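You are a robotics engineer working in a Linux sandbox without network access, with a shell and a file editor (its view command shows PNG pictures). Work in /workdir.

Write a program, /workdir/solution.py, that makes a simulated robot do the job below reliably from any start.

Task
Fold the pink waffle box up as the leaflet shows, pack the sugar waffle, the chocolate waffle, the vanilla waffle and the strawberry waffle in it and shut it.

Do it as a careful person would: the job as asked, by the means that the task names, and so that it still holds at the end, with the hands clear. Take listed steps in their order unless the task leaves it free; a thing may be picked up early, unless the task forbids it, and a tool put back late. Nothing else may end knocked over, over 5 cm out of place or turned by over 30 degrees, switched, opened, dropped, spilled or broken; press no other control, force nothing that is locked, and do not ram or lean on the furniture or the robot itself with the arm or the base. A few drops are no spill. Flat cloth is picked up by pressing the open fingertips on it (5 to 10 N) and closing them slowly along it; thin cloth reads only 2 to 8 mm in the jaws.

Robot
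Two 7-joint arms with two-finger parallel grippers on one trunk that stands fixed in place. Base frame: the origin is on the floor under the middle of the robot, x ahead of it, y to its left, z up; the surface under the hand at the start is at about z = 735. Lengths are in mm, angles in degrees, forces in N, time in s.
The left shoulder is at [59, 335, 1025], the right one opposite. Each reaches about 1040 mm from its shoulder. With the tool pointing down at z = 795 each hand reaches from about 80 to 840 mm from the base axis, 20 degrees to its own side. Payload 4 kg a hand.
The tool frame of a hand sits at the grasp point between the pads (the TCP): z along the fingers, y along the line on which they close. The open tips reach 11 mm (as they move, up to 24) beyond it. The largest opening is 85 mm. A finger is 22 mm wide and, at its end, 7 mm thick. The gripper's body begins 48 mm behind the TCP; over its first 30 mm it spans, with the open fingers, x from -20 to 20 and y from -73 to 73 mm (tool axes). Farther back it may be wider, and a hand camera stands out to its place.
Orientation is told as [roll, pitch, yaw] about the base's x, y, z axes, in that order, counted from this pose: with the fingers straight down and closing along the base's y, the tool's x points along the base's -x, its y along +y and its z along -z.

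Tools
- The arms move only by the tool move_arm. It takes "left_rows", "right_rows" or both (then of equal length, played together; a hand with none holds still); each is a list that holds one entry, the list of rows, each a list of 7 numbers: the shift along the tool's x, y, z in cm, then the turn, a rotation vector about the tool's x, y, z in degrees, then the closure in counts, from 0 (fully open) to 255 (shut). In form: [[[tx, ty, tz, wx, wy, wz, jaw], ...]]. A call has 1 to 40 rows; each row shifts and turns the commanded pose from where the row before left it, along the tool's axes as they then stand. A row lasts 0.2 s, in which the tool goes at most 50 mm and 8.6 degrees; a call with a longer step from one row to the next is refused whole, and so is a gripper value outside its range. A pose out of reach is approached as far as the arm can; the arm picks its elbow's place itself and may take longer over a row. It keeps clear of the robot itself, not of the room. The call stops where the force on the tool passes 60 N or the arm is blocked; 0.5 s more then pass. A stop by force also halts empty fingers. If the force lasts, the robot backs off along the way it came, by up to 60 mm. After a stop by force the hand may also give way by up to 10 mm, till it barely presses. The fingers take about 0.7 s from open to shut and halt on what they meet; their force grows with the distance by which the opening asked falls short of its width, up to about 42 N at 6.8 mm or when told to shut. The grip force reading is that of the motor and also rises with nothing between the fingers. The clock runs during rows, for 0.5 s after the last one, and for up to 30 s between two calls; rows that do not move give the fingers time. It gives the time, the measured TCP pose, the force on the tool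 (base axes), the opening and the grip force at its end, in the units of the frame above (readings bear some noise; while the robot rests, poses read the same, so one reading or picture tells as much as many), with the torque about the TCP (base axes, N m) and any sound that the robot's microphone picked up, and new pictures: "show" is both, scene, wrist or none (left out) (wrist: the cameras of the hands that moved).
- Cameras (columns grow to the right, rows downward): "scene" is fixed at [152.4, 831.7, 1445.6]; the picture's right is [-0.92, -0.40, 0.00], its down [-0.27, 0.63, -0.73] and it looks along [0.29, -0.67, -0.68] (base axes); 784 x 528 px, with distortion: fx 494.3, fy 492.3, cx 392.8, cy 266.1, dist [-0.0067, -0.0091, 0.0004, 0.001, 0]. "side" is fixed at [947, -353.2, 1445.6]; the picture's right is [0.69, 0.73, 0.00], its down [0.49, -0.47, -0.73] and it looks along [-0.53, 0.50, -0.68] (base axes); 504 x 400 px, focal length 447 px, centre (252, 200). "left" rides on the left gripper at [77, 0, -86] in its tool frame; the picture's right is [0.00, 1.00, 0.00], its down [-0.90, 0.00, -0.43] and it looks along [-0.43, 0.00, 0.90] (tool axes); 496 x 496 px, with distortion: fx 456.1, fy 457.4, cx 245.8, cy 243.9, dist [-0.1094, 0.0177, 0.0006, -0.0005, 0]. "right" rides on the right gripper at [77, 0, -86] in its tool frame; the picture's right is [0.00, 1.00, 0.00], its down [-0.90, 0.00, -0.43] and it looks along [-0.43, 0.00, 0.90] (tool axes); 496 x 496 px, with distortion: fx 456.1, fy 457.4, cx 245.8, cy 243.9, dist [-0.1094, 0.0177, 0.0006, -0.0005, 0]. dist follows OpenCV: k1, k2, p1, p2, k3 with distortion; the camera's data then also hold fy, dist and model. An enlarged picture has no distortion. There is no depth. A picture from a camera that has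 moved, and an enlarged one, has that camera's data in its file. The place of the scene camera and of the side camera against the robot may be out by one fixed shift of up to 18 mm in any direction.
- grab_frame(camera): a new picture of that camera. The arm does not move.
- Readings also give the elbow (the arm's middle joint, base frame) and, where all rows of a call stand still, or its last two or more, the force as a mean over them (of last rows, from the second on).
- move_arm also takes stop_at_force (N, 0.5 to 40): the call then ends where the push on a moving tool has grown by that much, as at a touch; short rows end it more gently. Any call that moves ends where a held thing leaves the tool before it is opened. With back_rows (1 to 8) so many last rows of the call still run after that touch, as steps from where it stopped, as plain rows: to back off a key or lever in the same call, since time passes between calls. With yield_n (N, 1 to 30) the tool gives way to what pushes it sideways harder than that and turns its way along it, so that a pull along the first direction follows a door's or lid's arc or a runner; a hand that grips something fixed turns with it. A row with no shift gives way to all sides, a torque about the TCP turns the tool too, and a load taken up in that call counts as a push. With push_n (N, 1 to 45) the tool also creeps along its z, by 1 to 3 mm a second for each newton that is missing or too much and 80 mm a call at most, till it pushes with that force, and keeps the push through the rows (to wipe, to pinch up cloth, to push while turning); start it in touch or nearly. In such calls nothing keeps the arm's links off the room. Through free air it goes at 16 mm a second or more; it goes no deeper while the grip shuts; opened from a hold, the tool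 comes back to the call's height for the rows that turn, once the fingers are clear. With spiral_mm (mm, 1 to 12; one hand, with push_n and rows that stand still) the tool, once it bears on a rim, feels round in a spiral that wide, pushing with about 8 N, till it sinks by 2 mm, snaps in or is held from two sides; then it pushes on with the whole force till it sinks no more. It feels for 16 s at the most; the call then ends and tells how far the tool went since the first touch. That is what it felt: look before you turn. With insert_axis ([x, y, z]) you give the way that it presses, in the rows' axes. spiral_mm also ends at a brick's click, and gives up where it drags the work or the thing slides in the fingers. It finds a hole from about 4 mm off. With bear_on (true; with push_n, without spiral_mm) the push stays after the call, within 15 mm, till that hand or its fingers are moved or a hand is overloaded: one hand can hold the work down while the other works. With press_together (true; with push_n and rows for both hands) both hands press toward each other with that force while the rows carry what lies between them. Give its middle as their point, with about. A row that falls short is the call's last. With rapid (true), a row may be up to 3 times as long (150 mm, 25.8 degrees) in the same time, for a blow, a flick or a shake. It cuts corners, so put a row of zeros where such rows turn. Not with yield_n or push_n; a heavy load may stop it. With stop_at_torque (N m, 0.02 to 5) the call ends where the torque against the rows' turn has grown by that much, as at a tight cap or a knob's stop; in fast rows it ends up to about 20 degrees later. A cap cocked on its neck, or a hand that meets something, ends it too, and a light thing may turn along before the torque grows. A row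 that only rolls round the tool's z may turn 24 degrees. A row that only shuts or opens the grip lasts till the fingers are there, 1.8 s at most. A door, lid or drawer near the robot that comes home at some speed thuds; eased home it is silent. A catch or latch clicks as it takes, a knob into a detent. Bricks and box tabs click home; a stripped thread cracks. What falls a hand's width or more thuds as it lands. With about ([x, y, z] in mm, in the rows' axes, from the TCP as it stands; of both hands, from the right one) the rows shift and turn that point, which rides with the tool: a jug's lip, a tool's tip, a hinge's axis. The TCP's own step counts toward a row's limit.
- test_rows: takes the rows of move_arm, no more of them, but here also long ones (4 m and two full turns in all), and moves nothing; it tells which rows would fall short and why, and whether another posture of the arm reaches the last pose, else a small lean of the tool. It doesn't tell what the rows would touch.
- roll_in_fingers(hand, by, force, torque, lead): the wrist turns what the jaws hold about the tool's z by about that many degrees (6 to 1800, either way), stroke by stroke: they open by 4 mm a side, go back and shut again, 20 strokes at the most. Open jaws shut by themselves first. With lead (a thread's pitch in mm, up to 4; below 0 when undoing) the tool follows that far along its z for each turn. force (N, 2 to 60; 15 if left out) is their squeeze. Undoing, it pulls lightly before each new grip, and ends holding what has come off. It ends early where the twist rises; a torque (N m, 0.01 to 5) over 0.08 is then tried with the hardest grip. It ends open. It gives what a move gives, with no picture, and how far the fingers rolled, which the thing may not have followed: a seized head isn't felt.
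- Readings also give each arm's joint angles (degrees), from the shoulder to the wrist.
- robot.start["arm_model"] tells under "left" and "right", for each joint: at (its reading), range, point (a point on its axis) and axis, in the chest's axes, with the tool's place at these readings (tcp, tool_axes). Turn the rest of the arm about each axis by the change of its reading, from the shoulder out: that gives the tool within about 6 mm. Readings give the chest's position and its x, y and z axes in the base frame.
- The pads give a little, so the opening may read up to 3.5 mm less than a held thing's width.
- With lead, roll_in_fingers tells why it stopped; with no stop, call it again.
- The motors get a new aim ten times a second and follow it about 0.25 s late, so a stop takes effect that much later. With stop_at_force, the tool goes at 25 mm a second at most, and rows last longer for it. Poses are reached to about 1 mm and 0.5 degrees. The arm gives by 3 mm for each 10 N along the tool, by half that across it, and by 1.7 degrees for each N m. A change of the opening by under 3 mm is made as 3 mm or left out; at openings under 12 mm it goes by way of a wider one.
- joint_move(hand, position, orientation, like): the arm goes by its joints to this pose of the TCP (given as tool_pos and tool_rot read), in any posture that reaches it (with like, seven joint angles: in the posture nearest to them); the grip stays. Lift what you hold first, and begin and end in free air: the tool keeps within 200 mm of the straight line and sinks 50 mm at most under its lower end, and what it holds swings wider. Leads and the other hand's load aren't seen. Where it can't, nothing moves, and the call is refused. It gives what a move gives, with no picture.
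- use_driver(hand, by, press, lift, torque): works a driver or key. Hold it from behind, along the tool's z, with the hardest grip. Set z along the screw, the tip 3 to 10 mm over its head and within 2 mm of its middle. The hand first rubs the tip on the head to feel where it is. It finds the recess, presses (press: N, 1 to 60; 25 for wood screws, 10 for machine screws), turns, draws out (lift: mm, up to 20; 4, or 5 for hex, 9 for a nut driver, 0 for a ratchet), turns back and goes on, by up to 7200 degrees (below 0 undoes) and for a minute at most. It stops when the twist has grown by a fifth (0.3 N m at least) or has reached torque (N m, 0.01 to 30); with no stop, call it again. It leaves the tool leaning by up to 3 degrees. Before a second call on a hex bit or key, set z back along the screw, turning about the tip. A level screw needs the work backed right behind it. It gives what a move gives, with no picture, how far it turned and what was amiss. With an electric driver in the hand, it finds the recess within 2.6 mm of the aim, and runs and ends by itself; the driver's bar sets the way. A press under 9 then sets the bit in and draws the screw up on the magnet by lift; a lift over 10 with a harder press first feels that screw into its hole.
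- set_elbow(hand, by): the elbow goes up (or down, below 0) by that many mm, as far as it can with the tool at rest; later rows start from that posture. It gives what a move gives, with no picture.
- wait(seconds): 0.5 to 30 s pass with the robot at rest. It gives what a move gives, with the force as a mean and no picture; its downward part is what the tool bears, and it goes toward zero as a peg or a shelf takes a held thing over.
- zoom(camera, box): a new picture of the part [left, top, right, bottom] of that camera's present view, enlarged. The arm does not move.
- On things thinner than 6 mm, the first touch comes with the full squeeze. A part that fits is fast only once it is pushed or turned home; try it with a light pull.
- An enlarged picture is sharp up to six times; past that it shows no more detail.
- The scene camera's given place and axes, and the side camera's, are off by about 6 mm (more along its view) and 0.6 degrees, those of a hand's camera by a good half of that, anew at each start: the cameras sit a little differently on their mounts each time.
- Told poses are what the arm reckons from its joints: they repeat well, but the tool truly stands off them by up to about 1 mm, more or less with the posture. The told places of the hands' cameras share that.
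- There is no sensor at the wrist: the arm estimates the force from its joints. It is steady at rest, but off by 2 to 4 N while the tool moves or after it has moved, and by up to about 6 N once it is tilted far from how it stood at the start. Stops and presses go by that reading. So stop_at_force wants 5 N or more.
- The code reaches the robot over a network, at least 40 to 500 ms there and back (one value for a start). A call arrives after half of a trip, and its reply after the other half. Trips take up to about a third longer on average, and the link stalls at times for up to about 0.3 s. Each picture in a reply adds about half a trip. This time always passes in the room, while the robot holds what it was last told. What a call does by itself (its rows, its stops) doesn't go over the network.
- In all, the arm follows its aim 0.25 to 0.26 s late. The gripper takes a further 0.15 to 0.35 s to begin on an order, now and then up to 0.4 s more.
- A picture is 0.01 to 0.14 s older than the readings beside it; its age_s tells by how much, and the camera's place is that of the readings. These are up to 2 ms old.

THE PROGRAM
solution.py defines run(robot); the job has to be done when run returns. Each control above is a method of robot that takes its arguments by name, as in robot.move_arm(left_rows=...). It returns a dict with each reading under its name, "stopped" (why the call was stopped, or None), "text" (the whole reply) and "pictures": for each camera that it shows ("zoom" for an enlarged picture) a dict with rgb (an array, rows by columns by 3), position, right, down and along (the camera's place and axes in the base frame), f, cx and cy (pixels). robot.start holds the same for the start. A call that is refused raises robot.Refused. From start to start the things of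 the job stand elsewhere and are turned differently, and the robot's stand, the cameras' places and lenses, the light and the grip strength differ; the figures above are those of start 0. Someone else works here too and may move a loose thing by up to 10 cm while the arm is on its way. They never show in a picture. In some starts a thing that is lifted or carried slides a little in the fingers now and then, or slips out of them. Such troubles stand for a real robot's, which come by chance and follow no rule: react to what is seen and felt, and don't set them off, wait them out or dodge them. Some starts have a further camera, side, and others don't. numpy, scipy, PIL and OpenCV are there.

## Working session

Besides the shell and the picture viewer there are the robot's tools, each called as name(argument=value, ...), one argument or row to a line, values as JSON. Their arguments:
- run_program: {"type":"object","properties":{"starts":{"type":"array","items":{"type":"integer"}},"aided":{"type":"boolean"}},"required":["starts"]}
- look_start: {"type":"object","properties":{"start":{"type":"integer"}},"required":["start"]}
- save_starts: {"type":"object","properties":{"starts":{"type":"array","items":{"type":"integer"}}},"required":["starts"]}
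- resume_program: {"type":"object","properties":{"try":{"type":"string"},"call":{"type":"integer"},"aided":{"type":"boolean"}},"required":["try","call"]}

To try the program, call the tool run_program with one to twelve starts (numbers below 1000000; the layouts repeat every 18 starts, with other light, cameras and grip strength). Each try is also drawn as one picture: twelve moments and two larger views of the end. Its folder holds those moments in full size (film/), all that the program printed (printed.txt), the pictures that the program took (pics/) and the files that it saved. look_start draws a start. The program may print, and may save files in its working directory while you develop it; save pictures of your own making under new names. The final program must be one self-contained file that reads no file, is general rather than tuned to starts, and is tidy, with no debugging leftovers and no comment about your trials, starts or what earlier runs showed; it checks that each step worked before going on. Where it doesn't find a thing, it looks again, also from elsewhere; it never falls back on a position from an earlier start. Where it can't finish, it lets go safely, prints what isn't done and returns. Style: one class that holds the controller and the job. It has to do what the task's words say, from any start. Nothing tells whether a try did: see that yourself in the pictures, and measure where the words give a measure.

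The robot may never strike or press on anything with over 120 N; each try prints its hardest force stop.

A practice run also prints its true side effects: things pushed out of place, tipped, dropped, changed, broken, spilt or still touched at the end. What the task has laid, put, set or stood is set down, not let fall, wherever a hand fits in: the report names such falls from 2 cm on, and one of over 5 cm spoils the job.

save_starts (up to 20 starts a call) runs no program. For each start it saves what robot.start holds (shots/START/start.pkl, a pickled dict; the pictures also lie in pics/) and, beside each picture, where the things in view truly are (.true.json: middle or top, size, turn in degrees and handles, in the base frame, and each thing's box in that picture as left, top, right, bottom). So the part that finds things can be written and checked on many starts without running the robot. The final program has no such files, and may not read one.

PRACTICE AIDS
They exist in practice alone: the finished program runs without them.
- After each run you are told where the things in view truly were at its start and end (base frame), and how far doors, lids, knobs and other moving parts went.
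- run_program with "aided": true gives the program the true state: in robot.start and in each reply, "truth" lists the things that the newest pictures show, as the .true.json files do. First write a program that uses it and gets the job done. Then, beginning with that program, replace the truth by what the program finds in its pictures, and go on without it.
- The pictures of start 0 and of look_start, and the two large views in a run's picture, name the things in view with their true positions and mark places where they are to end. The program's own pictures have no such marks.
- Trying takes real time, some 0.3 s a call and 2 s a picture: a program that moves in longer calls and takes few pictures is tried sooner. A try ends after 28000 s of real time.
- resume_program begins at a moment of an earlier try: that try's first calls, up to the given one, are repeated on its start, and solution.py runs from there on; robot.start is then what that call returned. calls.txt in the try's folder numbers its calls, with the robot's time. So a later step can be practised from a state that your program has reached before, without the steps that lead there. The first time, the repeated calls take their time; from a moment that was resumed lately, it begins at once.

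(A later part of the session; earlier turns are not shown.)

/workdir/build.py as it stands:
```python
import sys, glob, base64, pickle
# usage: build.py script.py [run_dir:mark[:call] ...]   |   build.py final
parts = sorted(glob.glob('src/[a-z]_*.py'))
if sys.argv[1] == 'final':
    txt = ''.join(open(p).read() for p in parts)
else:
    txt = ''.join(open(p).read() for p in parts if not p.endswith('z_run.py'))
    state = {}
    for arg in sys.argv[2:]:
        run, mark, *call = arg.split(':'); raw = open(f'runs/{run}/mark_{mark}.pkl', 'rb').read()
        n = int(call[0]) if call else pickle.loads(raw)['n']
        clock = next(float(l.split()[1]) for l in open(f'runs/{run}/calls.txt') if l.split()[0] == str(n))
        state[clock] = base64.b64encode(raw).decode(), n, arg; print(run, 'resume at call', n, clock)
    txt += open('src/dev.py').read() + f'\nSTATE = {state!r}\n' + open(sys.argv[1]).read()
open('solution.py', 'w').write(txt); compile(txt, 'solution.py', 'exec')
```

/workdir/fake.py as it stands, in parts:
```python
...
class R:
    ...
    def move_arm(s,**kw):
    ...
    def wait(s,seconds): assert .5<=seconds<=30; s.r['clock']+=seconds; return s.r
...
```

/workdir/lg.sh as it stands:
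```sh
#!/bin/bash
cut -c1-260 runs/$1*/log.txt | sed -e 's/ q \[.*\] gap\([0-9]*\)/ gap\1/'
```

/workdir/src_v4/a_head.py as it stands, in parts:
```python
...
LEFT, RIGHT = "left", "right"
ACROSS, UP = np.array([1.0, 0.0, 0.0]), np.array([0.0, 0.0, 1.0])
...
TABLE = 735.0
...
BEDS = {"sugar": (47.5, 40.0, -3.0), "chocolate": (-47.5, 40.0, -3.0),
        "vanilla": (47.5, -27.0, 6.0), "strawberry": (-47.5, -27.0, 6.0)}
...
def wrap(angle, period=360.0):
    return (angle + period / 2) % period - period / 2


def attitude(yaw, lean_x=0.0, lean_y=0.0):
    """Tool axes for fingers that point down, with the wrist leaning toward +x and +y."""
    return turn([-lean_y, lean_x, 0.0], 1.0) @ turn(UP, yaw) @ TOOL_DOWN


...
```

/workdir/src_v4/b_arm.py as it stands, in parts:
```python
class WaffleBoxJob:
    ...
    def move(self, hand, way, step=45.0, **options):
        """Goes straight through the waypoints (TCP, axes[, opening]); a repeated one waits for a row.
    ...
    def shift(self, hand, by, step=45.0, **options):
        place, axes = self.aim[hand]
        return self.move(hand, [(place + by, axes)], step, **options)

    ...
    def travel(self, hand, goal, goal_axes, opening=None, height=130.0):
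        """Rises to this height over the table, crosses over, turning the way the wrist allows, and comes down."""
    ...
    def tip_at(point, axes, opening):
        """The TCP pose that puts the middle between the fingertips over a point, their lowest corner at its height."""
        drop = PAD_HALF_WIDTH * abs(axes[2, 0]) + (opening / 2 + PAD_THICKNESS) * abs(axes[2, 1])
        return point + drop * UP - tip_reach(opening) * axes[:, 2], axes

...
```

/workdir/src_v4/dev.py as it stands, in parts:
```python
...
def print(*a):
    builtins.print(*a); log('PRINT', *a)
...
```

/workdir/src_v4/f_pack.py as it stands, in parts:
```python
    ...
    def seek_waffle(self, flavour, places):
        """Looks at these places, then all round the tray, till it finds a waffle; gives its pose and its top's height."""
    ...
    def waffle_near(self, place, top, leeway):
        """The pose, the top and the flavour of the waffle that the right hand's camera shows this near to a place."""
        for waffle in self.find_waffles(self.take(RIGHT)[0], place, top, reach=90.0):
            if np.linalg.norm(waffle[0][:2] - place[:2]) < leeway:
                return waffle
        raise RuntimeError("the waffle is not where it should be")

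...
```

```bash
cd /workdir && grep -E 'REST|BITE' runs/047_start1013/log.txt | tr '\n' ';' | cut -c1-1200; cat > exp_h.py <<'E'
def script(j):
    j.now = 'packing'; R = j.robot.r
    J = lambda o: int(round(255 * (1 - o / 85.0)))
    def call(rows, **k):
        return R.move_arm(right_rows=[rows], **k)
    still = lambda o: [0, 0, 0, 0, 0, 0, J(o)]
    wig = lambda o, i: [0.01 * (-1) ** i, 0, 0, 0, 0, 0, J(o)]
    S = {
        'a56-48': (56, [still(48)], {}),
        'b64-48': (64, [still(48)], {}),
        'c60-48': (60, [still(48)], {}),
        'd56-50': (56, [still(50)], {}),
        'e64-50': (64, [still(50)], {}),
        'f56-48moving': (56, [wig(48, i) for i in range(4)], {}),
        'g57-48ramp1': (57, [wig(56 - i, i) for i in range(9)] + [wig(48, 9)], {}),
        'h57-48ramp3': (57, [wig(54, 0), wig(51, 1), wig(48, 2), wig(48, 3)], {}),
    }
    out = {k: [] for k in S}
    for fl in BEDS:
        pose, top = j.seek_waffle(fl, [])
        grasp = lambda tips: j.tip_at(np.array([pose[0], pose[1], TABLE + tips]), attitude(-45 + wrap(pose[2] + 45, 180)), 50.0)
        j.travel(RIGHT, *grasp(top + 45.0), 64.0, height=70.0)
        pose, *_ = j.waffle_near(pose, top, 25.0)
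        j.move(RIGHT, [grasp(top + 8.0)])
        j.move(RIGHT, [grasp(top - 15)], step=4.0, stop_at_force=8.0)
        for rep in range(2):
            for k, (pre, rows, opt) in S.items():
                call([still(66)]); call([still(pre)])
                a = call(rows, **opt); b = R.wait(seconds=0.5)
                odd = a['stopped'] or max(a['right_gripper_force'], b['right_gripper_force']) > 6.5 or abs(a['right_width'] - b['right_width']) > 0.9
                out[k].append(f"{'S' if a['stopped'] else ''}{a['right_width']}/{a['right_gripper_force']}" + (f">{b['right_width']}/{b['right_gripper_force']}*" if odd else ''))
        call([still(64)]); j.opening[RIGHT] = 64.0; j.reading = R.wait(seconds=0.5); j.aim[RIGHT] = j.pose(RIGHT)
        j.shift(RIGHT, 70 * UP)
    for k, v in out.items(): print(k, *v)
E
python3 build.py exp_h.py 060_start2027:setting_upright 060_start2026:setting_upright 060_start2025:setting_upright
```

```text
   REST 49.7 3.3;   REST 49.7 3.8;   REST 49.7 3.3;BITE sugar 48.0 13.37535698893771;BITE sugar 48.0 12.675356988937665;BITE sugar 48.0 12.675356988937665;BITE sugar 48.0 12.675356988937665;BITE sugar 48.0 12.575356988937756;   REST 48.3 5.6;   REST 48.3 5.2;   REST 48.3 5.6;BITE chocolate 46.0 12.37535698893771;BITE chocolate 46.0 12.575356988937756;BITE chocolate 46.0 12.575356988937756;BITE chocolate 46.0 12.675356988937665;BITE chocolate 46.0 12.675356988937665;   REST 46.5 8.6;   REST 46.5 8.5;   REST 46.5 8.5;BITE vanilla 43.0 14.575356988937756;BITE vanilla 43.0 10.675356988937665;BITE vanilla 43.0 10.775356988937688;BITE vanilla 43.0 10.575356988937756;BITE vanilla 43.0 10.775356988937688;   REST 43.0 16.1;   REST 44.1 12.8;   REST 44.1 12.7;BITE strawberry 38.0 14.175356988937665;BITE strawberry 38.0 13.575356988937756;BITE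 strawberry 38.0 13.775356988937688;BITE strawberry 38.0 14.175356988937665;BITE strawberry 38.0 14.175356988937665;
060_start2027 resume at call 312 551.3
060_start2026 resume at call 309 698.1
060_start2025 resume at call 342 579.5
```

resume_program(
  try="060_start2027",
  call=312,
  aided=true,
)

```text
start 2027: the program ran to its end; ended at 942 s after 292 calls; force stops 0; side effects: none; picture: runs/061_start2027/film.png
truly, at the start (base frame, mm): pink waffle box middle [405.0, 115.0, 736.0], turned 18.0 degrees; sugar waffle middle [406.0, -247.0, 749.0], turned 75.0 degrees; pink waffle box inside top [404.0, 116.0, 737.0], turned 18.0 degrees; chocolate waffle middle [334.0, -225.0, 749.0], turned 70.0 degrees; vanilla waffle middle [373.0, -356.0, 749.0], turned 72.0 degrees; strawberry waffle middle [300.0, -334.0, 749.0], turned 76.0 degrees; pink waffle box front wall middle [440.0, 10.0, 736.0], turned to -0.0 degrees (shut 90.0, open 0.0); pink waffle box wall top middle [448.0, -15.0, 736.0], turned to -0.0 degrees (shut 90.0, open 0.0); pink waffle box inner wall middle [456.0, -41.0, 736.0], turned to -0.0 degrees (shut 90.0, open 0.0); pink waffle box right front ear middle [564.0, 50.0, 736.0], turned to -0.0 degrees (shut 90.0, open 0.0); pink waffle box right side middle [529.0, 156.0, 736.0], turned to 0.0 degrees (shut 90.0, open 0.0); pink waffle box left front ear middle [316.0, -32.0, 736.0], turned to -0.0 degrees (shut 90.0, open 0.0); pink waffle box left side middle [281.0, 74.0, 736.0], turned to 0.0 degrees (shut 90.0, open 0.0); waffle box leaflet middle [731.0, -22.0, 868.0], turned -93.0 degrees; pink waffle box back wall middle [370.0, 219.0, 736.0], turned to -0.0 degrees (shut 90.0, open 0.0);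 pink waffle box right back ear middle [494.0, 260.0, 736.0], turned to 0.0 degrees (shut 90.0, open 0.0)
truly, at the end (base frame, mm): pink waffle box middle [490.0, 48.0, 736.0], turned 0.0 degrees; sugar waffle middle [405.0, -246.0, 749.0], turned 75.0 degrees; pink waffle box inside top [490.0, 49.0, 737.0], turned 0.0 degrees; chocolate waffle middle [330.0, -222.0, 749.0], turned 70.0 degrees; vanilla waffle middle [371.0, -354.0, 749.0], turned 71.0 degrees; strawberry waffle middle [293.0, -331.0, 749.0], turned 75.0 degrees; pink waffle box lid flap middle [489.0, 304.0, 879.0], turned to 59.0 degrees (shut 90.0, open 0.0); waffle tray middle [352.0, -290.0, 741.0], turned -17.0 degrees; pink waffle box lid middle [489.0, 239.0, 812.0], turned to -0.8 degrees (shut 90.0, open 0.0); pink waffle box left lid wing middle [387.0, 230.0, 829.0], turned to 90.7 degrees (shut 90.0, open 0.0); pink waffle box right lid wing middle [591.0, 231.0, 829.0], turned to 90.3 degrees (shut 90.0, open 0.0); pink waffle box back wall middle [489.0, 153.0, 751.0], turned to 36.0 degrees (shut 90.0, open 0.0); pink waffle box left back ear middle [409.0, 132.0, 761.0], turned to 85.1 degrees (shut 90.0, open 0.0); pink waffle box right back ear middle [569.0, 132.0, 760.0], turned to 86.5 degrees (shut 90.0, open 0.0); pink waffle box right side middle [596.0, 48.0, 761.0], turned to 90.3 degrees (shut 90.0, open 0.0); pink waffle box left side middle [383.0, 47.0, 761.0], turned to 88.9 degrees (shut 90.0, open 0.0)
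truly, parts that move: pink waffle box front wall turns from 90 (shut) to 0 (open) degrees: -0 at the start, -0 to 90.5 on the way, 89.4 at the end; pink waffle box wall top turns from 90 (shut) to 0 (open) degrees: -0 at the start, -0 to 98.2 on the way, 84 at the end; pink waffle box inner wall turns from 90 (shut) to 0 (open) degrees: -0 at the start, -0 to 106.9 on the way, 95.1 at the end; pink waffle box right front ear turns from 90 (shut) to 0 (open) degrees: -0 at the start, -6.3 to 144.9 on the way, 89.6 at the end; pink waffle box right side turns from 90 (shut) to 0 (open) degrees: 0 at the start, 0 to 138.9 on the way, 90.3 at the end; pink waffle box left front ear turns from 90 (shut) to 0 (open) degrees: -0 at the start, -9.7 to 147.7 on the way, 89.6 at the end; pink waffle box left side turns from 90 (shut) to 0 (open) degrees: 0 at the start, 0 to 140.5 on the way, 88.9 at the end; pink waffle box back wall turns from 90 (shut) to 0 (open) degrees: -0 at the start, -0 to 90.9 on the way, 36 at the end
a56-48 S52.4/6.1>58.0/0.0* 45.6/16.3>49.9/8.4* S48.4/6.4>49.6/3.1* 49.6/3.7 S51.5/1.7>48.7/4.4* S49.6/8.7>52.1/2.2* 45.0/14.7>48.0/5.1* 49.6/3.5
b64-48 S52.4/11.0>47.1/0.1* 49.6/3.5 S51.5/6.8>50.8/0.0* 45.9/17.9>49.3/7.0* 48.7/8.7>52.4/8.6* S52.7/2.0>51.5/0.1* 49.6/3.2 S51.5/1.2>44.0/13.0*
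c60-48 45.6/16.3>49.3/7.0* 47.1/6.3 S52.1/1.1>44.3/13.6* S52.4/1.5>51.1/0.0* 49.6/4.2 46.8/19.3>49.3/7.0* S52.7/1.0>45.0/14.5* S52.1/2.3>57.7/0.1*
d56-50 49.3/4.2 49.6/4.8 51.1/2.6 S51.5/2.0>60.1/0.0* S51.5/2.4>60.1/0.7* S51.5/1.7>60.1/0.1* S51.1/2.2>51.1/1.9* 49.3/3.0
e64-50 51.1/2.5 S51.1/2.6>48.0/16.3* S51.5/2.1>50.5/9.0* 49.3/3.8 49.6/4.4 51.1/2.0 51.1/2.0 S51.1/1.4>51.1/1.5*
f56-48moving 49.3/4.8 S51.5/2.0>45.3/0.0* S50.8/11.2>52.4/9.1* 48.0/7.0>49.6/7.5* S51.5/13.4>50.8/0.1* 49.6/3.6 49.6/3.6 49.6/3.6
g57-48ramp1 49.3/4.1 49.3/4.7 S50.8/6.2>58.0/0.1* 49.3/3.7 49.3/3.1 49.3/4.3 49.3/4.2 46.8/0.1>48.4/5.1*
h57-48ramp3 S51.5/1.9>44.3/13.9* S49.6/8.0>52.1/4.7* 46.5/17.9>47.7/15.7* S50.8/11.1>51.5/0.4* 49.3/3.9 48.4/4.9 S49.6/6.2>49.3/3.8* S57.7/0.2>47.7/5.6*
```

```bash
cd /workdir && cat > exp_h.py <<'E'
J = lambda o: int(round(255 * (1 - o / 85.0)))
still = lambda o: [0, 0, 0, 0, 0, 0, J(o)]
wig = lambda o, i: [0.01 * (-1) ** i, 0, 0, 0, 0, 0, J(o)]
ramp = lambda a, b, n, z=0.0, y=0.0: [[0.01 * (-1) ** i, y / n / 10, -z / n / 10, 0, 0, 0, J(o)] for i, o in enumerate(np.linspace(a, b, n + 1)[1:])]
S = {
    'ramp1': (57, 15, ramp(57, 48, 9), {}),
    'ramp.5': (57, 15, ramp(57, 48, 18), {}),
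    'ramp.33': (57, 15, ramp(57, 48, 27), {}),
    'ramp.5from58.5': (58.5, 15, ramp(58.5, 49.5, 18), {}),
    'ramp.5rise': (57, 16, ramp(57, 48, 18, z=2.0), {}),
    'stillsteps': (57, 15, [still(54), still(51), still(48)], {}),
    'step-shallow': (56, 8, [still(48)], {}),
    'step-rise': (56, 17, [[0, 0, -0.1, 0, 0, 0, J(48)]] * 4, {}),
    'step-side': (56, 15, [[0, 0.1, 0, 0, 0, 0, J(48)]] * 4, {}),
}
def script(j):
    j.now = 'packing'; R = j.robot.r
    def call(rows, **k):
        return R.move_arm(right_rows=[rows], **k)
    out = {k: [] for k in S}
    for fl in BEDS:
        pose, top = j.seek_waffle(fl, [])
        grasp = lambda tips: j.tip_at(np.array([pose[0], pose[1], TABLE + tips]), attitude(-45 + wrap(pose[2] + 45, 180)), 50.0)
        j.travel(RIGHT, *grasp(top + 45.0), 64.0, height=70.0)
        pose, *_ = j.waffle_near(pose, top, 25.0)
        j.move(RIGHT, [grasp(top + 8.0)])
        j.move(RIGHT, [grasp(top - 15)], step=4.0, stop_at_force=8.0)
        for rep in range(REPS):
            for k, (pre, bite, rows, opt) in S.items():
                j.move(RIGHT, [grasp(top - bite), (*grasp(top - bite), pre)])
                a = call(rows, **opt); b = R.wait(seconds=0.5)
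                odd = a['stopped'] or max(a['right_gripper_force'], b['right_gripper_force']) > 6.5 or abs(a['right_width'] - b['right_width']) > 0.9
                out[k].append(f"{'S' if a['stopped'] else ''}{a['right_width']}/{a['right_gripper_force']}" + (f">{b['right_width']}/{b['right_gripper_force']}*" if odd else ''))
                call([still(66)]); j.reading = call([still(66)]); j.opening[RIGHT] = 66.0; j.aim[RIGHT] = j.pose(RIGHT)
        j.shift(RIGHT, 70 * UP)
    for k, v in out.items(): print(k, sum('*' in x for x in v), 'of', len(v), ':', *v)
REPS = 3
E
python3 build.py exp_h.py 060_start2027:setting_upright 060_start2026:setting_upright 060_start2025:setting_upright
```

```text
060_start2027 resume at call 312 551.3
060_start2026 resume at call 309 698.1
060_start2025 resume at call 342 579.5
```

resume_program(
  try="060_start2027",
  call=312,
  aided=true,
)

```text
start 2027: the program ran to its end; ended at 1489 s after 569 calls; force stops 0; side effects: none; picture: runs/062_start2027/film.png
truly, at the start (base frame, mm): pink waffle box middle [405.0, 115.0, 736.0], turned 18.0 degrees; sugar waffle middle [406.0, -247.0, 749.0], turned 75.0 degrees; pink waffle box inside top [404.0, 116.0, 737.0], turned 18.0 degrees; chocolate waffle middle [334.0, -225.0, 749.0], turned 70.0 degrees; vanilla waffle middle [373.0, -356.0, 749.0], turned 72.0 degrees; strawberry waffle middle [300.0, -334.0, 749.0], turned 76.0 degrees; pink waffle box front wall middle [440.0, 10.0, 736.0], turned to -0.0 degrees (shut 90.0, open 0.0); pink waffle box wall top middle [448.0, -15.0, 736.0], turned to -0.0 degrees (shut 90.0, open 0.0); pink waffle box inner wall middle [456.0, -41.0, 736.0], turned to -0.0 degrees (shut 90.0, open 0.0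); pink waffle box right front ear middle [564.0, 50.0, 736.0], turned to -0.0 degrees (shut 90.0, open 0.0); pink waffle box right side middle [529.0, 156.0, 736.0], turned to 0.0 degrees (shut 90.0, open 0.0); pink waffle box left front ear middle [316.0, -32.0, 736.0], turned to -0.0 degrees (shut 90.0, open 0.0); pink waffle box left side middle [281.0, 74.0, 736.0], turned to 0.0 degrees (shut 90.0, open 0.0); waffle box leaflet middle [731.0, -22.0, 868.0], turned -93.0 degrees; pink waffle box back wall middle [370.0, 219.0, 736.0], turned to -0.0 degrees (shut 90.0, open 0.0); pink waffle box right back ear middle [494.0, 260.0, 736.0], turned to 0.0 degrees (shut 90.0, open 0.0)
truly, at the end (base frame, mm): pink waffle box middle [490.0, 48.0, 736.0], turned 0.0 degrees; sugar waffle middle [426.0, -260.0, 749.0], turned 65.0 degrees; pink waffle box inside top [490.0, 49.0, 737.0], turned 0.0 degrees; chocolate waffle middle [354.0, -215.0, 749.0], turned 64.0 degrees; vanilla waffle middle [391.0, -369.0, 749.0], turned 64.0 degrees; strawberry waffle middle [300.0, -316.0, 749.0], turned 66.0 degrees; pink waffle box lid flap middle [489.0, 304.0, 879.0], turned to 59.0 degrees (shut 90.0, open 0.0); waffle tray middle [369.0, -294.0, 741.0], turned -24.0 degrees; pink waffle box lid middle [489.0, 239.0, 812.0], turned to -0.8 degrees (shut 90.0, open 0.0); pink waffle box right lid wing middle [591.0, 231.0, 829.0], turned to 90.3 degrees (shut 90.0, open 0.0); pink waffle box left lid wing middle [387.0, 230.0, 829.0], turned to 90.7 degrees (shut 90.0, open 0.0); pink waffle box back wall middle [489.0, 153.0, 751.0], turned to 36.0 degrees (shut 90.0, open 0.0); pink waffle box left back ear middle [409.0, 132.0, 761.0], turned to 85.1 degrees (shut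 90.0, open 0.0); pink waffle box right back ear middle [569.0, 132.0, 760.0], turned to 86.5 degrees (shut 90.0, open 0.0); pink waffle box right side middle [596.0, 48.0, 761.0], turned to 90.3 degrees (shut 90.0, open 0.0); pink waffle box left side middle [383.0, 47.0, 761.0], turned to 88.9 degrees (shut 90.0, open 0.0)
truly, parts that move: pink waffle box front wall turns from 90 (shut) to 0 (open) degrees: -0 at the start, -0 to 89.4 on the way, 89.4 at the end; pink waffle box wall top turns from 90 (shut) to 0 (open) degrees: -0 at the start, -0 to 84 on the way, 84 at the end; pink waffle box inner wall turns from 90 (shut) to 0 (open) degrees: -0 at the start, -0 to 95.1 on the way, 95.1 at the end; pink waffle box right front ear turns from 90 (shut) to 0 (open) degrees: -0 at the start, -0 to -0 on the way, -0 at the end; pink waffle box right side turns from 90 (shut) to 0 (open) degrees: 0 at the start, 0 to 90.3 on the way, 90.3 at the end; pink waffle box left front ear turns from 90 (shut) to 0 (open) degrees: -0 at the start, -0 to -0 on the way, -0 at the end; pink waffle box left side turns from 90 (shut) to 0 (open) degrees: 0 at the start, 0 to 88.9 on the way, 88.9 at the end; pink waffle box back wall turns from 90 (shut) to 0 (open) degrees: -0 at the start, -0 to 36 on the way, 36 at the end
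ramp1 3 of 12 : 49.3/8.0>58.0/0.1* 49.3/3.9 49.3/4.2 S49.3/3.5>49.3/4.3* 51.1/5.2 50.5/5.5 49.9/5.8 50.5/5.7 51.1/5.7 51.1/9.0>51.1/9.3* 50.8/3.9 50.5/5.6
ramp.5 3 of 12 : 49.3/3.6 49.6/3.7 49.3/3.1 49.3/4.4 51.1/5.3 51.1/5.1 52.7/7.3>52.7/7.2* 49.9/4.7 51.1/5.2 58.9/15.7>58.9/15.9* 52.7/8.3>52.7/8.0* 50.8/5.0
ramp.33 3 of 12 : 49.9/3.9 S52.1/1.4>48.0/0.0* 49.3/3.9 46.8/17.0>51.5/6.4* 51.1/4.4 51.1/4.7 50.8/5.9 51.1/5.0 51.1/4.5 51.1/4.7 56.1/17.3>56.1/16.9* 51.1/5.5
ramp.5from58.5 2 of 12 : 49.9/2.5 50.8/2.4 S52.7/5.7>59.2/0.1* S59.5/0.1>50.8/2.6* 51.5/4.7 51.5/4.5 52.1/3.9 52.1/4.0 52.1/5.0 51.5/3.8 52.1/4.2 51.5/3.9
ramp.5rise 0 of 12 : 49.3/3.4 49.6/3.5 49.6/2.8 49.6/4.1 50.8/5.0 50.5/5.3 50.8/5.2 51.1/4.8 51.1/4.8 51.1/4.5 51.1/4.9 50.8/4.6
stillsteps 4 of 12 : 49.3/4.4>45.9/17.3* 48.0/5.0 S53.3/11.9>49.6/3.5* 48.7/8.2>52.4/0.8* 49.9/5.4 50.5/5.4 49.9/5.9 50.5/5.3 49.6/5.0 50.8/5.1 50.8/4.9 49.6/6.7>49.6/7.5*
step-shallow 8 of 12 : 45.0/14.8>48.7/5.1* S52.4/1.9>49.3/3.3* S51.5/2.0>44.3/12.9* S51.5/2.7>52.1/0.1* 52.4/0.8>48.0/19.2* 49.6/3.0 S47.1/19.9>52.7/1.4* 48.7/7.0>52.1/1.3* 49.3/5.1 49.6/3.2 S49.3/8.2>45.6/16.1* 49.6/3.4
step-rise 3 of 12 : S49.9/5.8>49.3/3.7* S51.5/12.8>58.0/0.1* 49.6/3.0 S52.1/2.9>50.8/0.5* 50.8/5.5 50.5/5.2 50.5/4.5 50.8/4.7 50.8/4.9 49.9/5.2 50.8/4.3 50.5/4.8
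step-side 8 of 12 : 49.3/4.3 49.6/3.5 S51.5/6.4>49.9/8.7* 49.3/8.5>49.9/6.3* 50.8/6.7>50.8/6.3* 49.9/7.3>49.6/7.2* 50.8/5.3 53.3/2.7>49.3/3.8* 50.5/5.7 51.5/6.8>51.5/7.2* 50.8/6.9>50.8/6.0* 50.5/8.3>50.5/9.0*
```

```bash
cd /workdir && ./lg.sh 062_start2027 | cut -c1-190 | sed -n '1,14p;30,52p;70,85p'
```

```text
#313 554s r tip [-136.2 -367.5  220.6] lag [-1.2 -0.8 -0.1] att [-90   0 -25] F [-1.5 -1.  -0.5] w85.2 g0.0 gap670 
   waffles stra [ 299.4 -335.    75.9] top 24 err [-0.6 -1.  -0.1  0. ] vani [ 372.  -357.7   71.4] top 24 err [-1.  -1.7 -0.6  0. ] suga [ 406.  -249.    74.4] top 24 err [-0.  -2.  -0.6  0
#315 557s r tip [ -82.9 -297.4   71.9] lag [-1.1 -0.5  0.1] att [-106    0    0] F [ 0.3 -0.8  2.1] w63.9 g0.2 gap574 
   waffles suga [ 404.7 -249.    75. ] top 24 err [-1.3 -2.   0.   0. ] choc [ 332.3 -226.3   68.3] top 24 err [-1.7 -1.3 -1.7  0. ]
#317 559s r tip [ -84.3 -297.8   34.5] lag [-1.  -0.1  0.5] att [-105    0    0] F [-1.7 -1.1  1. ] w63.9 g0.0 gap574 
#318 560s r tip [ -83.9 -297.1   12.4] lag [-1.4 -0.8 -0.4] att [-105    0    0] F [-1.7 -1.3  1.3] w63.9 g0.1 gap575 
#319 562s r tip [ -84.1 -297.2   10.7] lag [-1.2 -0.7 -0.2] att [-105    0    0] F [-1.9 -1.2  1.6] w57.4 g0.1 gap575 
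#320 570s r tip [ -85.3 -297.7   10.5] lag [ 0.1 -0.1 -0. ] att [-105    0    0] F [-1.3  0.2  2.1] w57.4 g0.1 gap577 
#321 579s r tip [ -84.6 -297.8   10.5] lag [-0.6  0.  -0. ] att [-105    0    0] F [-0.8  0.2  2. ] w57.4 g0.2 gap577 
#322 592s r tip [ -84.2 -298.3   11.7] lag [-1.   0.4 -1. ] att [-105    0    0] F [-0.7 -0.1  2.5] w58.3 g0.0 gap576 
#323 601s r tip [ -85.3 -297.4   10.3] lag [ 0.1 -0.5 -0.8] att [-105    0    0] F [ 0.6 -0.5  2.2] w57.4 g0.0 gap575 
#324 610s r tip [ -85.6 -297.7   11.1] lag [ 0.2 -0.1 -0.8] att [-105    0    0] F [0.9 0.1 1.5] w56.7 g0.1 gap576 
#325 616s r tip [ -85.3 -297.6   16.3] lag [ 0.1 -0.2  0.9] att [-105    0    0] F [-1.1  0.2  0.8] w56.1 g0.0 gap576 
#326 622s r tip [ -85.4 -298.5    7.6] lag [0.2 0.7 0.7] att [-105    0    0] F [ 0.5 -1.7  1.4] w56.4 g0.1 gap577 
#342 758s r tip [ -85.2 -298.5   11.2] lag [-0.1  0.7 -0.7] att [-105    0    0] F [-1.   0.  -0.7] w57.4 g0.0 gap577 
#343 765s r tip [ -85.1 -297.8   16.5] lag [-0.2  0.   0.8] att [-105    0    0] F [ 0.1 -0.5  0.3] w56.4 g0.1 gap577 
#344 771s r tip [ -85.4 -297.7    7.9] lag [ 0.1 -0.1  0.3] att [-105    0    0] F [-0.9 -0.2  2.8] w56.1 g0.0 gap577 
#345 777s r tip [ -84.6 -298.6   10.4] lag [-0.6  0.7 -0.1] att [-105    0    0] F [-1.5 -0.6 -0.8] w56.4 g0.1 gap576 
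#346 783s r tip [ -81.9 -299.5   82.9] lag [ 0.5 -0.  -0.3] att [-105    0    0] F [ 0.8 -1.2 -1.1] w66.7 g0.0 gap577 
#347 785s r tip [-137.5 -367.7  220.5] lag [ 0.1 -0.6  0. ] att [-90   0 -25] F [ 0.1 -1.9  0.8] w85.2 g0.1 gap670 
   waffles stra [ 299.7 -335.3   75.6] top 24 err [-0.3 -2.3 -0.4  0. ] vani [ 372.  -358.    71.4] top 24 err [-1.  -2.  -0.6  0. ] suga [ 408.7 -245.6   75. ] top 24 err [-0.3 -2.6  0.   0
#349 788s r tip [-158.1 -273.    72. ] lag [-0.1 -0.7  0.2] att [-110    0    0] F [ 0.5 -2.6  0.8] w64.5 g0.2 gap567 
   waffles choc [ 329.7 -226.    70. ] top 24 err [-2.3 -2.   0.   0. ] suga [ 390.  -241.4   76.1] top 24 err [-19.    1.6   1.1   0. ]
#351 789s r tip [-159.7 -275.1   34.5] lag [-0.5  0.4  0.7] att [-110    0    0] F [-0.7  0.8  1.4] w64.5 g0.0 gap568 
#352 791s r tip [-160.4 -274.4   11.9] lag [ 0.2 -0.3  0.3] att [-110    0    0] F [ 1.2 -0.6  2.4] w64.5 g0.5 gap568 
#353 792s r tip [-160.5 -274.6   10. ] lag [ 0.2 -0.1  0.6] att [-110    0    0] F [ 0.2 -1.2  1.5] w57.7 g0.0 gap569 
#354 801s r tip [-160.6 -275.     9.9] lag [0.4 0.4 0.4] att [-110    0    0] F [ 0.1 -0.   1.8] w56.7 g0.4 gap570 
#355 810s r tip [-159.6 -274.9   11. ] lag [-0.6  0.1 -0.7] att [-110    0    0] F [-0.4 -0.1  1. ] w56.7 g0.0 gap567 
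#356 823s r tip [-160.5 -274.7   10.3] lag [0.3 0.1 0.5] att [-110    0    0] F [0.1 0.1 0.2] w58.9 g0.0 gap570 
#357 832s r tip [-159.7 -275.3    9.7] lag [-0.4  0.6 -0.1] att [-110    0    0] F [-1.1 -0.4  0.7] w57.7 g0.1 gap571 
#358 842s r tip [-160.3 -275.    11.2] lag [ 0.1  0.3 -0.7] att [-110    0    0] F [-1.   0.5  1.8] w57.4 g0.1 gap570 
#359 848s r tip [-160.4 -274.1   17.2] lag [ 0.2 -0.5  0.1] att [-110    0    0] F [-0.6  0.1 -0.3] w56.4 g0.2 gap569 
#360 855s r tip [-161.  -275.     8.1] lag [0.8 0.3 0.1] att [-110    0    0] F [ 1.6 -0.6  0. ] w56.1 g0.1 gap570 
#361 861s r tip [-160.9 -274.1   12.2] lag [ 0.6 -0.5 -1.9] att [-110    0    0] F [-1.3  0.5  5.6] w56.7 g1.7 gap570 
#362 869s r tip [-159.7 -275.4    7.6] lag [-0.5  0.7  3. ] att [-110    0    0] F [-0.7 -0.5  0.6] w57.7 g1.5 gap569 
#363 876s r tip [-160.5 -274.1   10.6] lag [ 0.3 -0.6 -0. ] att [-110    0    0] F [-1.1  0.8  0.7] w57.7 g1.4 gap568 
#364 885s r tip [-160.2 -275.    10.4] lag [0.1 0.4 0.1] att [-110    0    0] F [-0.3 -0.4  0.5] w57.4 g1.4 gap571 
   waffles stra [ 318.4 -345.7   73. ] top 24 err [-0.6 -1.7  0.   0. ] vani [ 391.  -375.4   67.6] top 24 err [-1.  -2.4 -0.4  0. ] suga [ 430.4 -263.3   71.3] top 24 err [-0.6 -2.3 -0.7  0
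#383 1014s r tip [ -98.6 -425.7   69.6] lag [-0.5  1.4  2.6] att [-113   -1    0] F [-0.7 -1.2  1.2] w64.5 g0.0 gap670 
   waffles vani [ 389.7 -375.1   67.7] top 24 err [-2.3 -2.1 -0.3  0. ]
#385 1016s r tip [ -99.3 -425.9   32.9] lag [-1.1  1.9  2.3] att [-113   -1    0] F [-0.8 -0.2  1.2] w64.5 g0.1 gap670 
#386 1018s r tip [ -98.7 -425.8   12.5] lag [-1.6  1.8 -0.3] att [-113   -1    0] F [-2.8 -0.6  4.2] w64.5 g0.0 gap670 touch
#387 1019s r tip [ -98.2 -425.1   12.6] lag [-2.1  1.1 -1.9] att [-113   -1    0] F [ 0.4 -1.2  5.7] w58.3 g2.8 gap670 
#388 1028s r tip [-100.2 -424.2   11.9] lag [-0.3  0.3 -1.1] att [-112    0    0] F [ 3.1 -2.5 11. ] w58.9 g4.4 gap670 
#389 1044s r tip [-104.  -422.4    4.1] lag [ 3.  -1.3  5.4] att [-113    1   -1] F [ 0.1 -2.4  1.2] w52.7 g4.6 gap670 STOP stopped in row 2 (right hand): the held thing left the tool; the c
#390 1044s r tip [-100.7 -423.7   10.7] lag [ 0.1 -0.2 -0.2] att [-113    0    0] F [-2.5 -1.5 -0.6] w57.4 g0.1 gap670 
#391 1055s r tip [-100.6 -424.    10.6] lag [-0.   0.1  0.2] att [-112    0    0] F [-2.  -1.9 -0.6] w58.9 g0.5 gap670 
#392 1064s r tip [-101.  -424.3    9.3] lag [0.4 0.4 0.3] att [-112    0    0] F [-1.8 -2.1  0. ] w58.0 g0.6 gap670 
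#393 1073s r tip [-100.2 -424.5   11.3] lag [-0.4  0.6 -0.7] att [-112    0    0] F [-1.3 -0.1  0.4] w57.7 g0.6 gap670 
#394 1079s r tip [-102.5 -423.1   13.5] lag [ 1.8 -0.7  3.8] att [-113    0    0] F [ 0.9 -0.2 -0.3] w56.4 g0.5 gap670 
#395 1086s r tip [-100.5 -424.3    8. ] lag [-0.   0.4  0.5] att [-113    0    0] F [-1.1 -1.5  0.7] w57.4 g1.4 gap670 
#396 1093s r tip [-101.5 -424.3   10.9] lag [ 0.9  0.4 -0.6] att [-112    0    0] F [ 0.6 -1.8 -0.3] w56.7 g1.0 gap670 
#397 1100s r tip [-100.4 -425.     9.6] lag [-0.   1.1  0.9] att [-112    0    0] F [ 1.8 -1.1  0.7] w57.4 g0.8 gap670 
```

```bash
cd /workdir && cat > exp_h.py <<'E'
J = lambda o: int(round(255 * (1 - o / 85.0)))
still = lambda o: [0, 0, 0, 0, 0, 0, J(o)]
ramp = lambda a, b, n, z=0.0, y=0.0: [[0.01 * (-1) ** i, y / n / 10, -z / n / 10, 0, 0, 0, J(o)] for i, o in enumerate(np.linspace(a, b, n + 1)[1:])]
S = {
    'step49.7': (56, 15, [still(49.7)], {}),
    'ramp49.7': (58.7, 15, ramp(58.7, 49.7, 18, z=1.5), {}),
    'step50.3': (56, 15, [still(50.3)], {}),
    'ramp48': (57, 15, ramp(57, 48, 18, z=1.5), {}),
}
def script(j):
    j.now = 'packing'; R = j.robot.r
    def call(rows, **k):
        return R.move_arm(right_rows=[rows], **k)
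    out = {k: [] for k in S}
    for fl, (k, (pre, bite, rows, opt)) in zip(BEDS, S.items()):
        pose, top = j.seek_waffle(fl, [])
        grasp = lambda tips: j.tip_at(np.array([pose[0], pose[1], TABLE + tips]), attitude(-45 + wrap(pose[2] + 45, 180)), 50.0)
        j.travel(RIGHT, *grasp(top + 45.0), 64.0, height=70.0)
        pose, *_ = j.waffle_near(pose, top, 25.0)
        j.move(RIGHT, [grasp(top + 8.0)])
        pose, *_ = j.waffle_near(pose, top, 8.0)
        j.move(RIGHT, [grasp(top - 15)], step=4.0, stop_at_force=8.0)
        for rep in range(REPS):
                j.move(RIGHT, [grasp(top - bite), (*grasp(top - bite), pre)])
                a = call(rows, **opt); b = R.wait(seconds=0.5)
                odd = a['stopped'] or max(a['right_gripper_force'], b['right_gripper_force']) > 6.5 or abs(a['right_width'] - b['right_width']) > 0.9
                out[k].append(f"{'S' if a['stopped'] else ''}{a['right_width']}/{a['right_gripper_force']}" + (f">{b['right_width']}/{b['right_gripper_force']}*" if odd else ''))
                call([still(63)]); j.reading = call([still(63)]); j.opening[RIGHT] = 63.0; j.aim[RIGHT] = j.pose(RIGHT)
        j.shift(RIGHT, 70 * UP)
    for k, v in out.items(): print(k, sum('*' in x for x in v), 'of', len(v), ':', *v)
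REPS = 20
E
python3 build.py exp_h.py 060_start2027:setting_upright 060_start2026:setting_upright 060_start2025:setting_upright; ls runs/047_start1013 | grep -v shot_
```

```text
060_start2027 resume at call 312 551.3
060_start2026 resume at call 309 698.1
060_start2025 resume at call 342 579.5
calls.txt
film.png
log.txt
printed.txt
solution.py
texts.txt
```

resume_program(
  try="060_start2026",
  call=309,
  aided=true,
)

```text
start 2026: the program ran to its end; ended at 1507 s after 432 calls; force stops 0; side effects: none; picture: runs/063_start2026/film.png
truly, at the start (base frame, mm): pink waffle box middle [434.0, 232.0, 736.0], turned 28.0 degrees; sugar waffle middle [489.0, -58.0, 749.0], turned 106.0 degrees; pink waffle box inside top [433.0, 234.0, 737.0], turned 28.0 degrees; chocolate waffle middle [416.0, -76.0, 749.0], turned 101.0 degrees; vanilla waffle middle [516.0, -168.0, 749.0], turned 103.0 degrees; strawberry waffle middle [443.0, -186.0, 749.0], turned 107.0 degrees; pink waffle box front wall middle [486.0, 136.0, 736.0], turned to -0.0 degrees (shut 90.0, open 0.0); pink waffle box right side middle [549.0, 295.0, 736.0], turned to 0.0 degrees (shut 90.0, open 0.0); pink waffle box wall top middle [499.0, 112.0, 736.0], turned to -0.0 degrees (shut 90.0, open 0.0); pink waffle box right front ear middle [602.0, 196.0, 736.0], turned to -0.0 degrees (shut 90.0, open 0.0); pink waffle box inner wall middle [512.0, 88.0, 736.0], turned to -0.0 degrees (shut 90.0, open 0.0); waffle tray middle [466.0, -122.0, 741.0], turned 14.0 degrees; pink waffle box back wall middle [382.0, 329.0, 736.0], turned to -0.0 degrees (shut 90.0, open 0.0); pink waffle box right back ear middle [497.0, 391.0, 736.0], turned to 0.0 degrees (shut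 90.0, open 0.0); pink waffle box left side middle [319.0, 170.0, 736.0], turned to 0.0 degrees (shut 90.0, open 0.0); pink waffle box left front ear middle [372.0, 72.0, 736.0], turned to -0.0 degrees (shut 90.0, open 0.0)
truly, at the end (base frame, mm): pink waffle box middle [483.0, 129.0, 736.0], turned 0.0 degrees; sugar waffle middle [489.0, -57.0, 749.0], turned 106.0 degrees; pink waffle box inside top [483.0, 130.0, 737.0], turned 0.0 degrees; chocolate waffle middle [416.0, -76.0, 749.0], turned 101.0 degrees; vanilla waffle middle [517.0, -167.0, 749.0], turned 102.0 degrees; strawberry waffle middle [443.0, -186.0, 749.0], turned 106.0 degrees; pink waffle box lid flap middle [483.0, 384.0, 880.0], turned to 60.0 degrees (shut 90.0, open 0.0); waffle tray middle [466.0, -122.0, 741.0], turned 14.0 degrees; pink waffle box lid middle [483.0, 320.0, 812.0], turned to -0.8 degrees (shut 90.0, open 0.0); pink waffle box left lid wing middle [381.0, 312.0, 830.0], turned to 91.6 degrees (shut 90.0, open 0.0); pink waffle box right lid wing middle [586.0, 312.0, 830.0], turned to 87.4 degrees (shut 90.0, open 0.0); pink waffle box wall top middle [483.0, 46.0, 785.0], turned to 83.8 degrees (shut 90.0, open 0.0); pink waffle box front wall middle [483.0, 43.0, 761.0], turned to 89.4 degrees (shut 90.0, open 0.0); pink waffle box left front ear middle [405.0, 46.0, 761.0], turned to 89.6 degrees (shut 90.0, open 0.0); pink waffle box inner wall middle [483.0, 49.0, 762.0], turned to 95.3 degrees (shut 90.0, open 0.0); pink waffle box back wall middle [483.0, 234.0, 751.0], turned to 36.4 degrees (shut 90.0, open 0.0)
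truly, parts that move: pink waffle box front wall turns from 90 (shut) to 0 (open) degrees: -0 at the start, -0 to 90.3 on the way, 89.4 at the end; pink waffle box right side turns from 90 (shut) to 0 (open) degrees: 0 at the start, 0 to 139.7 on the way, 90.2 at the end; pink waffle box wall top turns from 90 (shut) to 0 (open) degrees: -0 at the start, -0 to 98.5 on the way, 83.8 at the end; pink waffle box right front ear turns from 90 (shut) to 0 (open) degrees: -0 at the start, -8 to 145.8 on the way, 89.6 at the end; pink waffle box inner wall turns from 90 (shut) to 0 (open) degrees: -0 at the start, -0 to 107.9 on the way, 95.3 at the end; pink waffle box back wall turns from 90 (shut) to 0 (open) degrees: -0 at the start, -0.3 to 90.8 on the way, 36.4 at the end; pink waffle box right back ear turns from 90 (shut) to 0 (open) degrees: 0 at the start, -7.9 to 147.5 on the way, 86.5 at the end; pink waffle box left side turns from 90 (shut) to 0 (open) degrees: 0 at the start, 0 to 139.6 on the way, 88.9 at the end
step49.7 1 of 20 : 49.9/2.7 49.3/3.0 48.7/2.8 50.5/2.3 48.7/3.6 50.5/2.1 48.4/3.0 49.9/2.1 49.6/2.3 49.9/2.3 49.3/2.9 48.4/4.1 49.6/2.6 49.9/2.2 49.3/3.0 48.7/3.2 50.5/1.7 49.6/3.2 S50.8/1.6>50.5/0.9* 48.4/2.0
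ramp49.7 2 of 20 : 49.6/2.4 S50.8/1.0>50.5/0.9* 49.9/1.2 49.9/1.2 49.9/1.1 49.6/1.4 49.9/1.0 47.7/1.8 49.9/1.0 49.3/1.1 48.7/1.4 49.9/1.2 S52.1/7.5>48.7/1.8* 49.9/0.5 49.6/1.8 49.9/0.9 49.9/1.1 49.6/1.1 49.9/1.5 49.3/1.7
step50.3 1 of 20 : 50.8/1.3 49.9/2.3 49.9/2.0 49.3/2.6 50.8/2.0 50.5/2.7 50.8/1.7 49.9/2.2 49.9/2.7 50.8/1.8 49.3/3.6 49.6/2.6 50.8/1.5 49.6/3.4 50.8/1.9 49.3/2.8 50.8/1.3 S59.2/1.5>50.8/1.5* 49.3/3.2 50.5/2.1
ramp48 3 of 20 : S51.5/12.6>49.3/3.0* S53.3/14.7>49.3/0.8* 48.4/2.2 48.7/1.2 47.7/2.1 48.0/1.3 48.4/0.9 48.7/1.7 S49.6/0.3>58.0/0.1* 48.0/1.5 48.4/0.4 48.7/0.8 47.7/2.1 48.7/1.1 47.7/1.2 48.4/1.3 48.7/1.0 48.7/1.1 47.7/0.9 47.7/1.7
```

```bash
cd /workdir && grep -n -A16 'def grip' src_baseline/f_pack.py; grep -n 'GRIP' src_baseline/*.py; ./lg.sh 046_start1013 | awk '/STEP packing/,/STEP lid/' | sed -e 's/lag \[[^]]*\]//' | cut -c1-190 | grep -v '^==' | sed -n 30,75p; cat runs/045_start1013/printed.txt; grep -l 'slipped' runs/*/printed.txt
```

```text
33:    def grip(self):
34-        """Closes the right hand on a waffle, so that it is held lightly and steadily."""
35-        place, axes = self.aim[RIGHT]
36-        opening = 49.5
37-        for _ in range(6):
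38-            self.move(RIGHT, [(place, axes, 56.0)])
39-            self.move(RIGHT, [(place, axes, opening)])
40-            width = self.reading["right_width"]
41-            self.rest(0.5)
42-            steady, squeeze = abs(self.reading["right_width"] - width) < 1.0, self.reading["right_gripper_force"]
43-            if steady and LIGHT_GRIP[0] < squeeze < LIGHT_GRIP[1]:
44-                return
45-            opening += -0.8 if steady and squeeze <= LIGHT_GRIP[0] else 0.5
46-        raise RuntimeError("the fingers get no hold of the waffle")
47-
48-    def pick(self, flavour, pose, top):
49-        """Takes a waffle by its long sides and lifts it; gives how far the fingertips are below its top."""
src_baseline/a_head.py:84:LIGHT_GRIP = (1.5, 6.5)
src_baseline/f_pack.py:43:            if steady and LIGHT_GRIP[0] < squeeze < LIGHT_GRIP[1]:
src_baseline/f_pack.py:45:            opening += -0.8 if steady and squeeze <= LIGHT_GRIP[0] else 0.5
src_baseline/g_job.py:59:        if self.carrying and self.reading["right_gripper_force"] > LIGHT_GRIP[0] / 2:
#328 541s r tip [-118.2 -198.5   16.3]  att [-129    0    0] F [-0.6  0.   0.2] w56.0 g0.0 gap485 
#329 542s r tip [-118.2 -198.5   15.8]  att [-129    0    0] F [-0.7  0.   0.7] w50.8 g3.8 gap485 
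#331 544s r tip [-118.1 -198.7   71.5]  att [-129    0    0] F [ 0.8  0.5 -0.5] w50.4 g2.8 gap486 
#332 549s r tip [-45.3  40.5  69.4]  att [0 0 0] F [ 0.9 -0.  -0.7] w50.4 g2.8 gap235 
   waffles choc [441.6 123.9  -1. ] err [-5.4 -0.1 -1. ]
#338 552s r tip [-39.3  40.6  36.9]  att [1 0 0] F [0.3 1.5 1.1] w48.6 g0.1 gap233 STOP stopped in row 3 (right hand): the held thing left the tool; the commanded pose is now the
#339 554s r tip [-39.4  41.4  21.6]  att [1 0 0] F [-0.9 -0.1  2.9] w49.3 g0.4 gap235 touch
#340 555s r tip [-39.8  39.5  22.2]  att [1 0 0] F [0.5 0.5 0.5] w58.4 g0.1 gap235 
#341 556s r tip [-39.6  39.4  92.3]  att [1 0 0] F [ 0.4  1.1 -1.4] w58.1 g0.1 gap236 
#342 560s r tip [ -0.4 -26.6 179.3]  att [-90   0 -25] F [ 1.2 -1.3 -0.4] w85.0 g0.1 gap350 
   waffles suga [540.6 124.   -1. ] err [-0.4 -1.   0. ] choc [454.9 117.7   1.4] err [-1.1 -1.3  0.4]
#344 563s r tip [-122.5 -291.1  220.5]  att [-90   0 -25] F [ 1.2  0.1 -0.8] w85.0 g0.0 gap622 
   waffles stra [ 307.1 -206.    56.6] err [-0.9 -0.  -0.4] vani [ 368.4 -251.6   52.4] err [-0.6 -0.6 -0.6]
#346 565s r tip [-127.6 -335.7   72.9]  att [-128    0    0] F [ 0.6 -0.2  1.2] w67.9 g0.0 gap622 
   waffles vani [ 368.4 -251.6   52.7] err [-0.6 -0.6 -0.3] stra [ 308.4 -207.9   58.7] err [ 0.4 -1.9  1.7]
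#348 567s r tip [-127.9 -336.    36.4]  att [-128    0    0] F [ 0.4 -0.7  0.8] w67.9 g0.0 gap621 
   waffles vani [ 368.4 -251.6   52.7] err [-0.6 -0.6 -0.3]
#350 569s r tip [-127.8 -335.9   17.4]  att [-128    0    0] F [0.  0.8 0.7] w67.9 g0.0 gap622 
#351 570s r tip [-127.7 -335.9   14.5]  att [-128    0    0] F [0.  0.8 0.7] w56.0 g0.0 gap622 
#352 572s r tip [-127.7 -335.9   13.8]  att [-128    0    0] F [0.4 1.  0.2] w53.2 g1.1 gap622 STOP stopped in row 1 (right hand): the held thing left the tool; the commanded pose is now the
#353 573s r tip [-127.1 -335.3   14.4]  att [-128    0    0] F [-0.2  0.6  0.6] w50.0 g3.4 gap620 
#355 575s r tip [-127.3 -335.2   70.6]  att [-128    0    0] F [-0.1  0.  -0.9] w50.0 g3.0 gap621 
#356 580s r tip [ 45.5 -26.9  70.2]  att [0 0 0] F [ 0.5  1.1 -0.7] w50.0 g3.3 gap303 
   waffles vani [537.1  56.2   0.3] err [-0.9 -0.8  0.3]
#362 582s r tip [ 48.7 -26.4  41.2]  att [0 0 0] F [ 0.5  1.  -0.2] w50.0 g2.8 gap302 
#363 584s r tip [ 48.9 -25.9  16.2]  att [0 0 0] F [ 0.6  0.2 -0.3] w50.0 g2.9 gap302 
#364 586s r tip [ 49.1 -26.1  17.7]  att [0 0 0] F [0.5 0.2 0.1] w58.1 g0.0 gap302 
#365 587s r tip [ 48.9 -26.4  88.5]  att [0 0 0] F [ 0.7 -0.6  0.3] w58.1 g0.0 gap302 
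#366 590s r tip [ -0.6 -25.3 180. ]  att [-90   0 -25] F [ 1.7  0.3 -1. ] w84.7 g0.0 gap349 
   waffles vani [539.2  57.2  -0.3] err [-0.8 -0.8 -0.3] suga [540.5 124.2  -0.7] err [-0.5 -0.8  0.3] choc [454.5 117.9   1.6] err [-1.5 -1.1  0.6]
#368 593s r tip [-121.3 -290.5  220.6]  att [-90   0 -25] F [ 1.5 -0.6 -0.9] w84.7 g0.0 gap622 
   waffles stra [ 307.4 -206.6   56.7] err [-0.6 -0.6 -0.3]
#370 596s r tip [-186.5 -291.3   73. ]  att [-123    0    0] F [1.  0.8 0.1] w67.9 g0.0 gap595 
   waffles stra [ 307.4 -206.2   56.4] err [-0.6 -0.2 -0.6]
#372 597s r tip [-187.1 -290.8   36.1]  att [-123    0    0] F [0.5 0.3 0. ] w67.9 g0.1 gap594 
   waffles stra [ 307.1 -206.2   56.7] err [-0.9 -0.2 -0.3]
#374 599s r tip [-186.9 -290.4   18.1]  att [-123    0    0] F [0.1 0.9 0.3] w67.9 g0.0 gap594 
#375 601s r tip [-186.7 -290.3   15.2]  att [-124    0    0] F [-0.  -0.4  0.3] w56.0 g0.1 gap594 
#376 602s r tip [-186.5 -290.2   14.7]  att [-124    0    0] F [-0.4 -0.7  4.8] w50.0 g7.8 gap594 
#378 604s r tip [-186.7 -290.5   15.1]  att [-124    0    0] F [ 1.6 -0.2  0.1] w56.7 g0.0 gap594 
#379 606s r tip [-186.7 -290.4   14.4]  att [-124    0    0] F [ 1.5 -0.2  1.2] w51.1 g3.2 gap594 
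#381 608s r tip [-186.4 -290.    70.7]  att [-124    0    0] F [-0.2 -0.3 -0.9] w51.1 g2.1 gap594 
#382 610s r tip [-145.2 -213.7   73.3]  att [-87   0   1] F [0.3 0.8 0.4] w49.7 g0.0 gap506 STOP stopped in row 6 (right hand): the held thing left the tool; the commanded pose is now the
PRINT Trying again: the right hand did not get to its place.
#383 612s l tip [  2.3 225.5 239.5]  att [90  0 25] F [-1.4 -0.3 -0.6] w85.0 g0.2 gap506 
#384 612s l tip [  2.3 225.5 239.5]  att [90  0 25] F [-1.5 -0.2 -0.6] w85.0 g0.1 gap506 
Trying again: the waffle is not where it should be.
Trying again: the right hand did not get to its place.
The box is folded, packed and shut.
runs/045_start1014/printed.txt
runs/045_start1016/printed.txt
runs/046_start1014/printed.txt
runs/056_start2024/printed.txt
```

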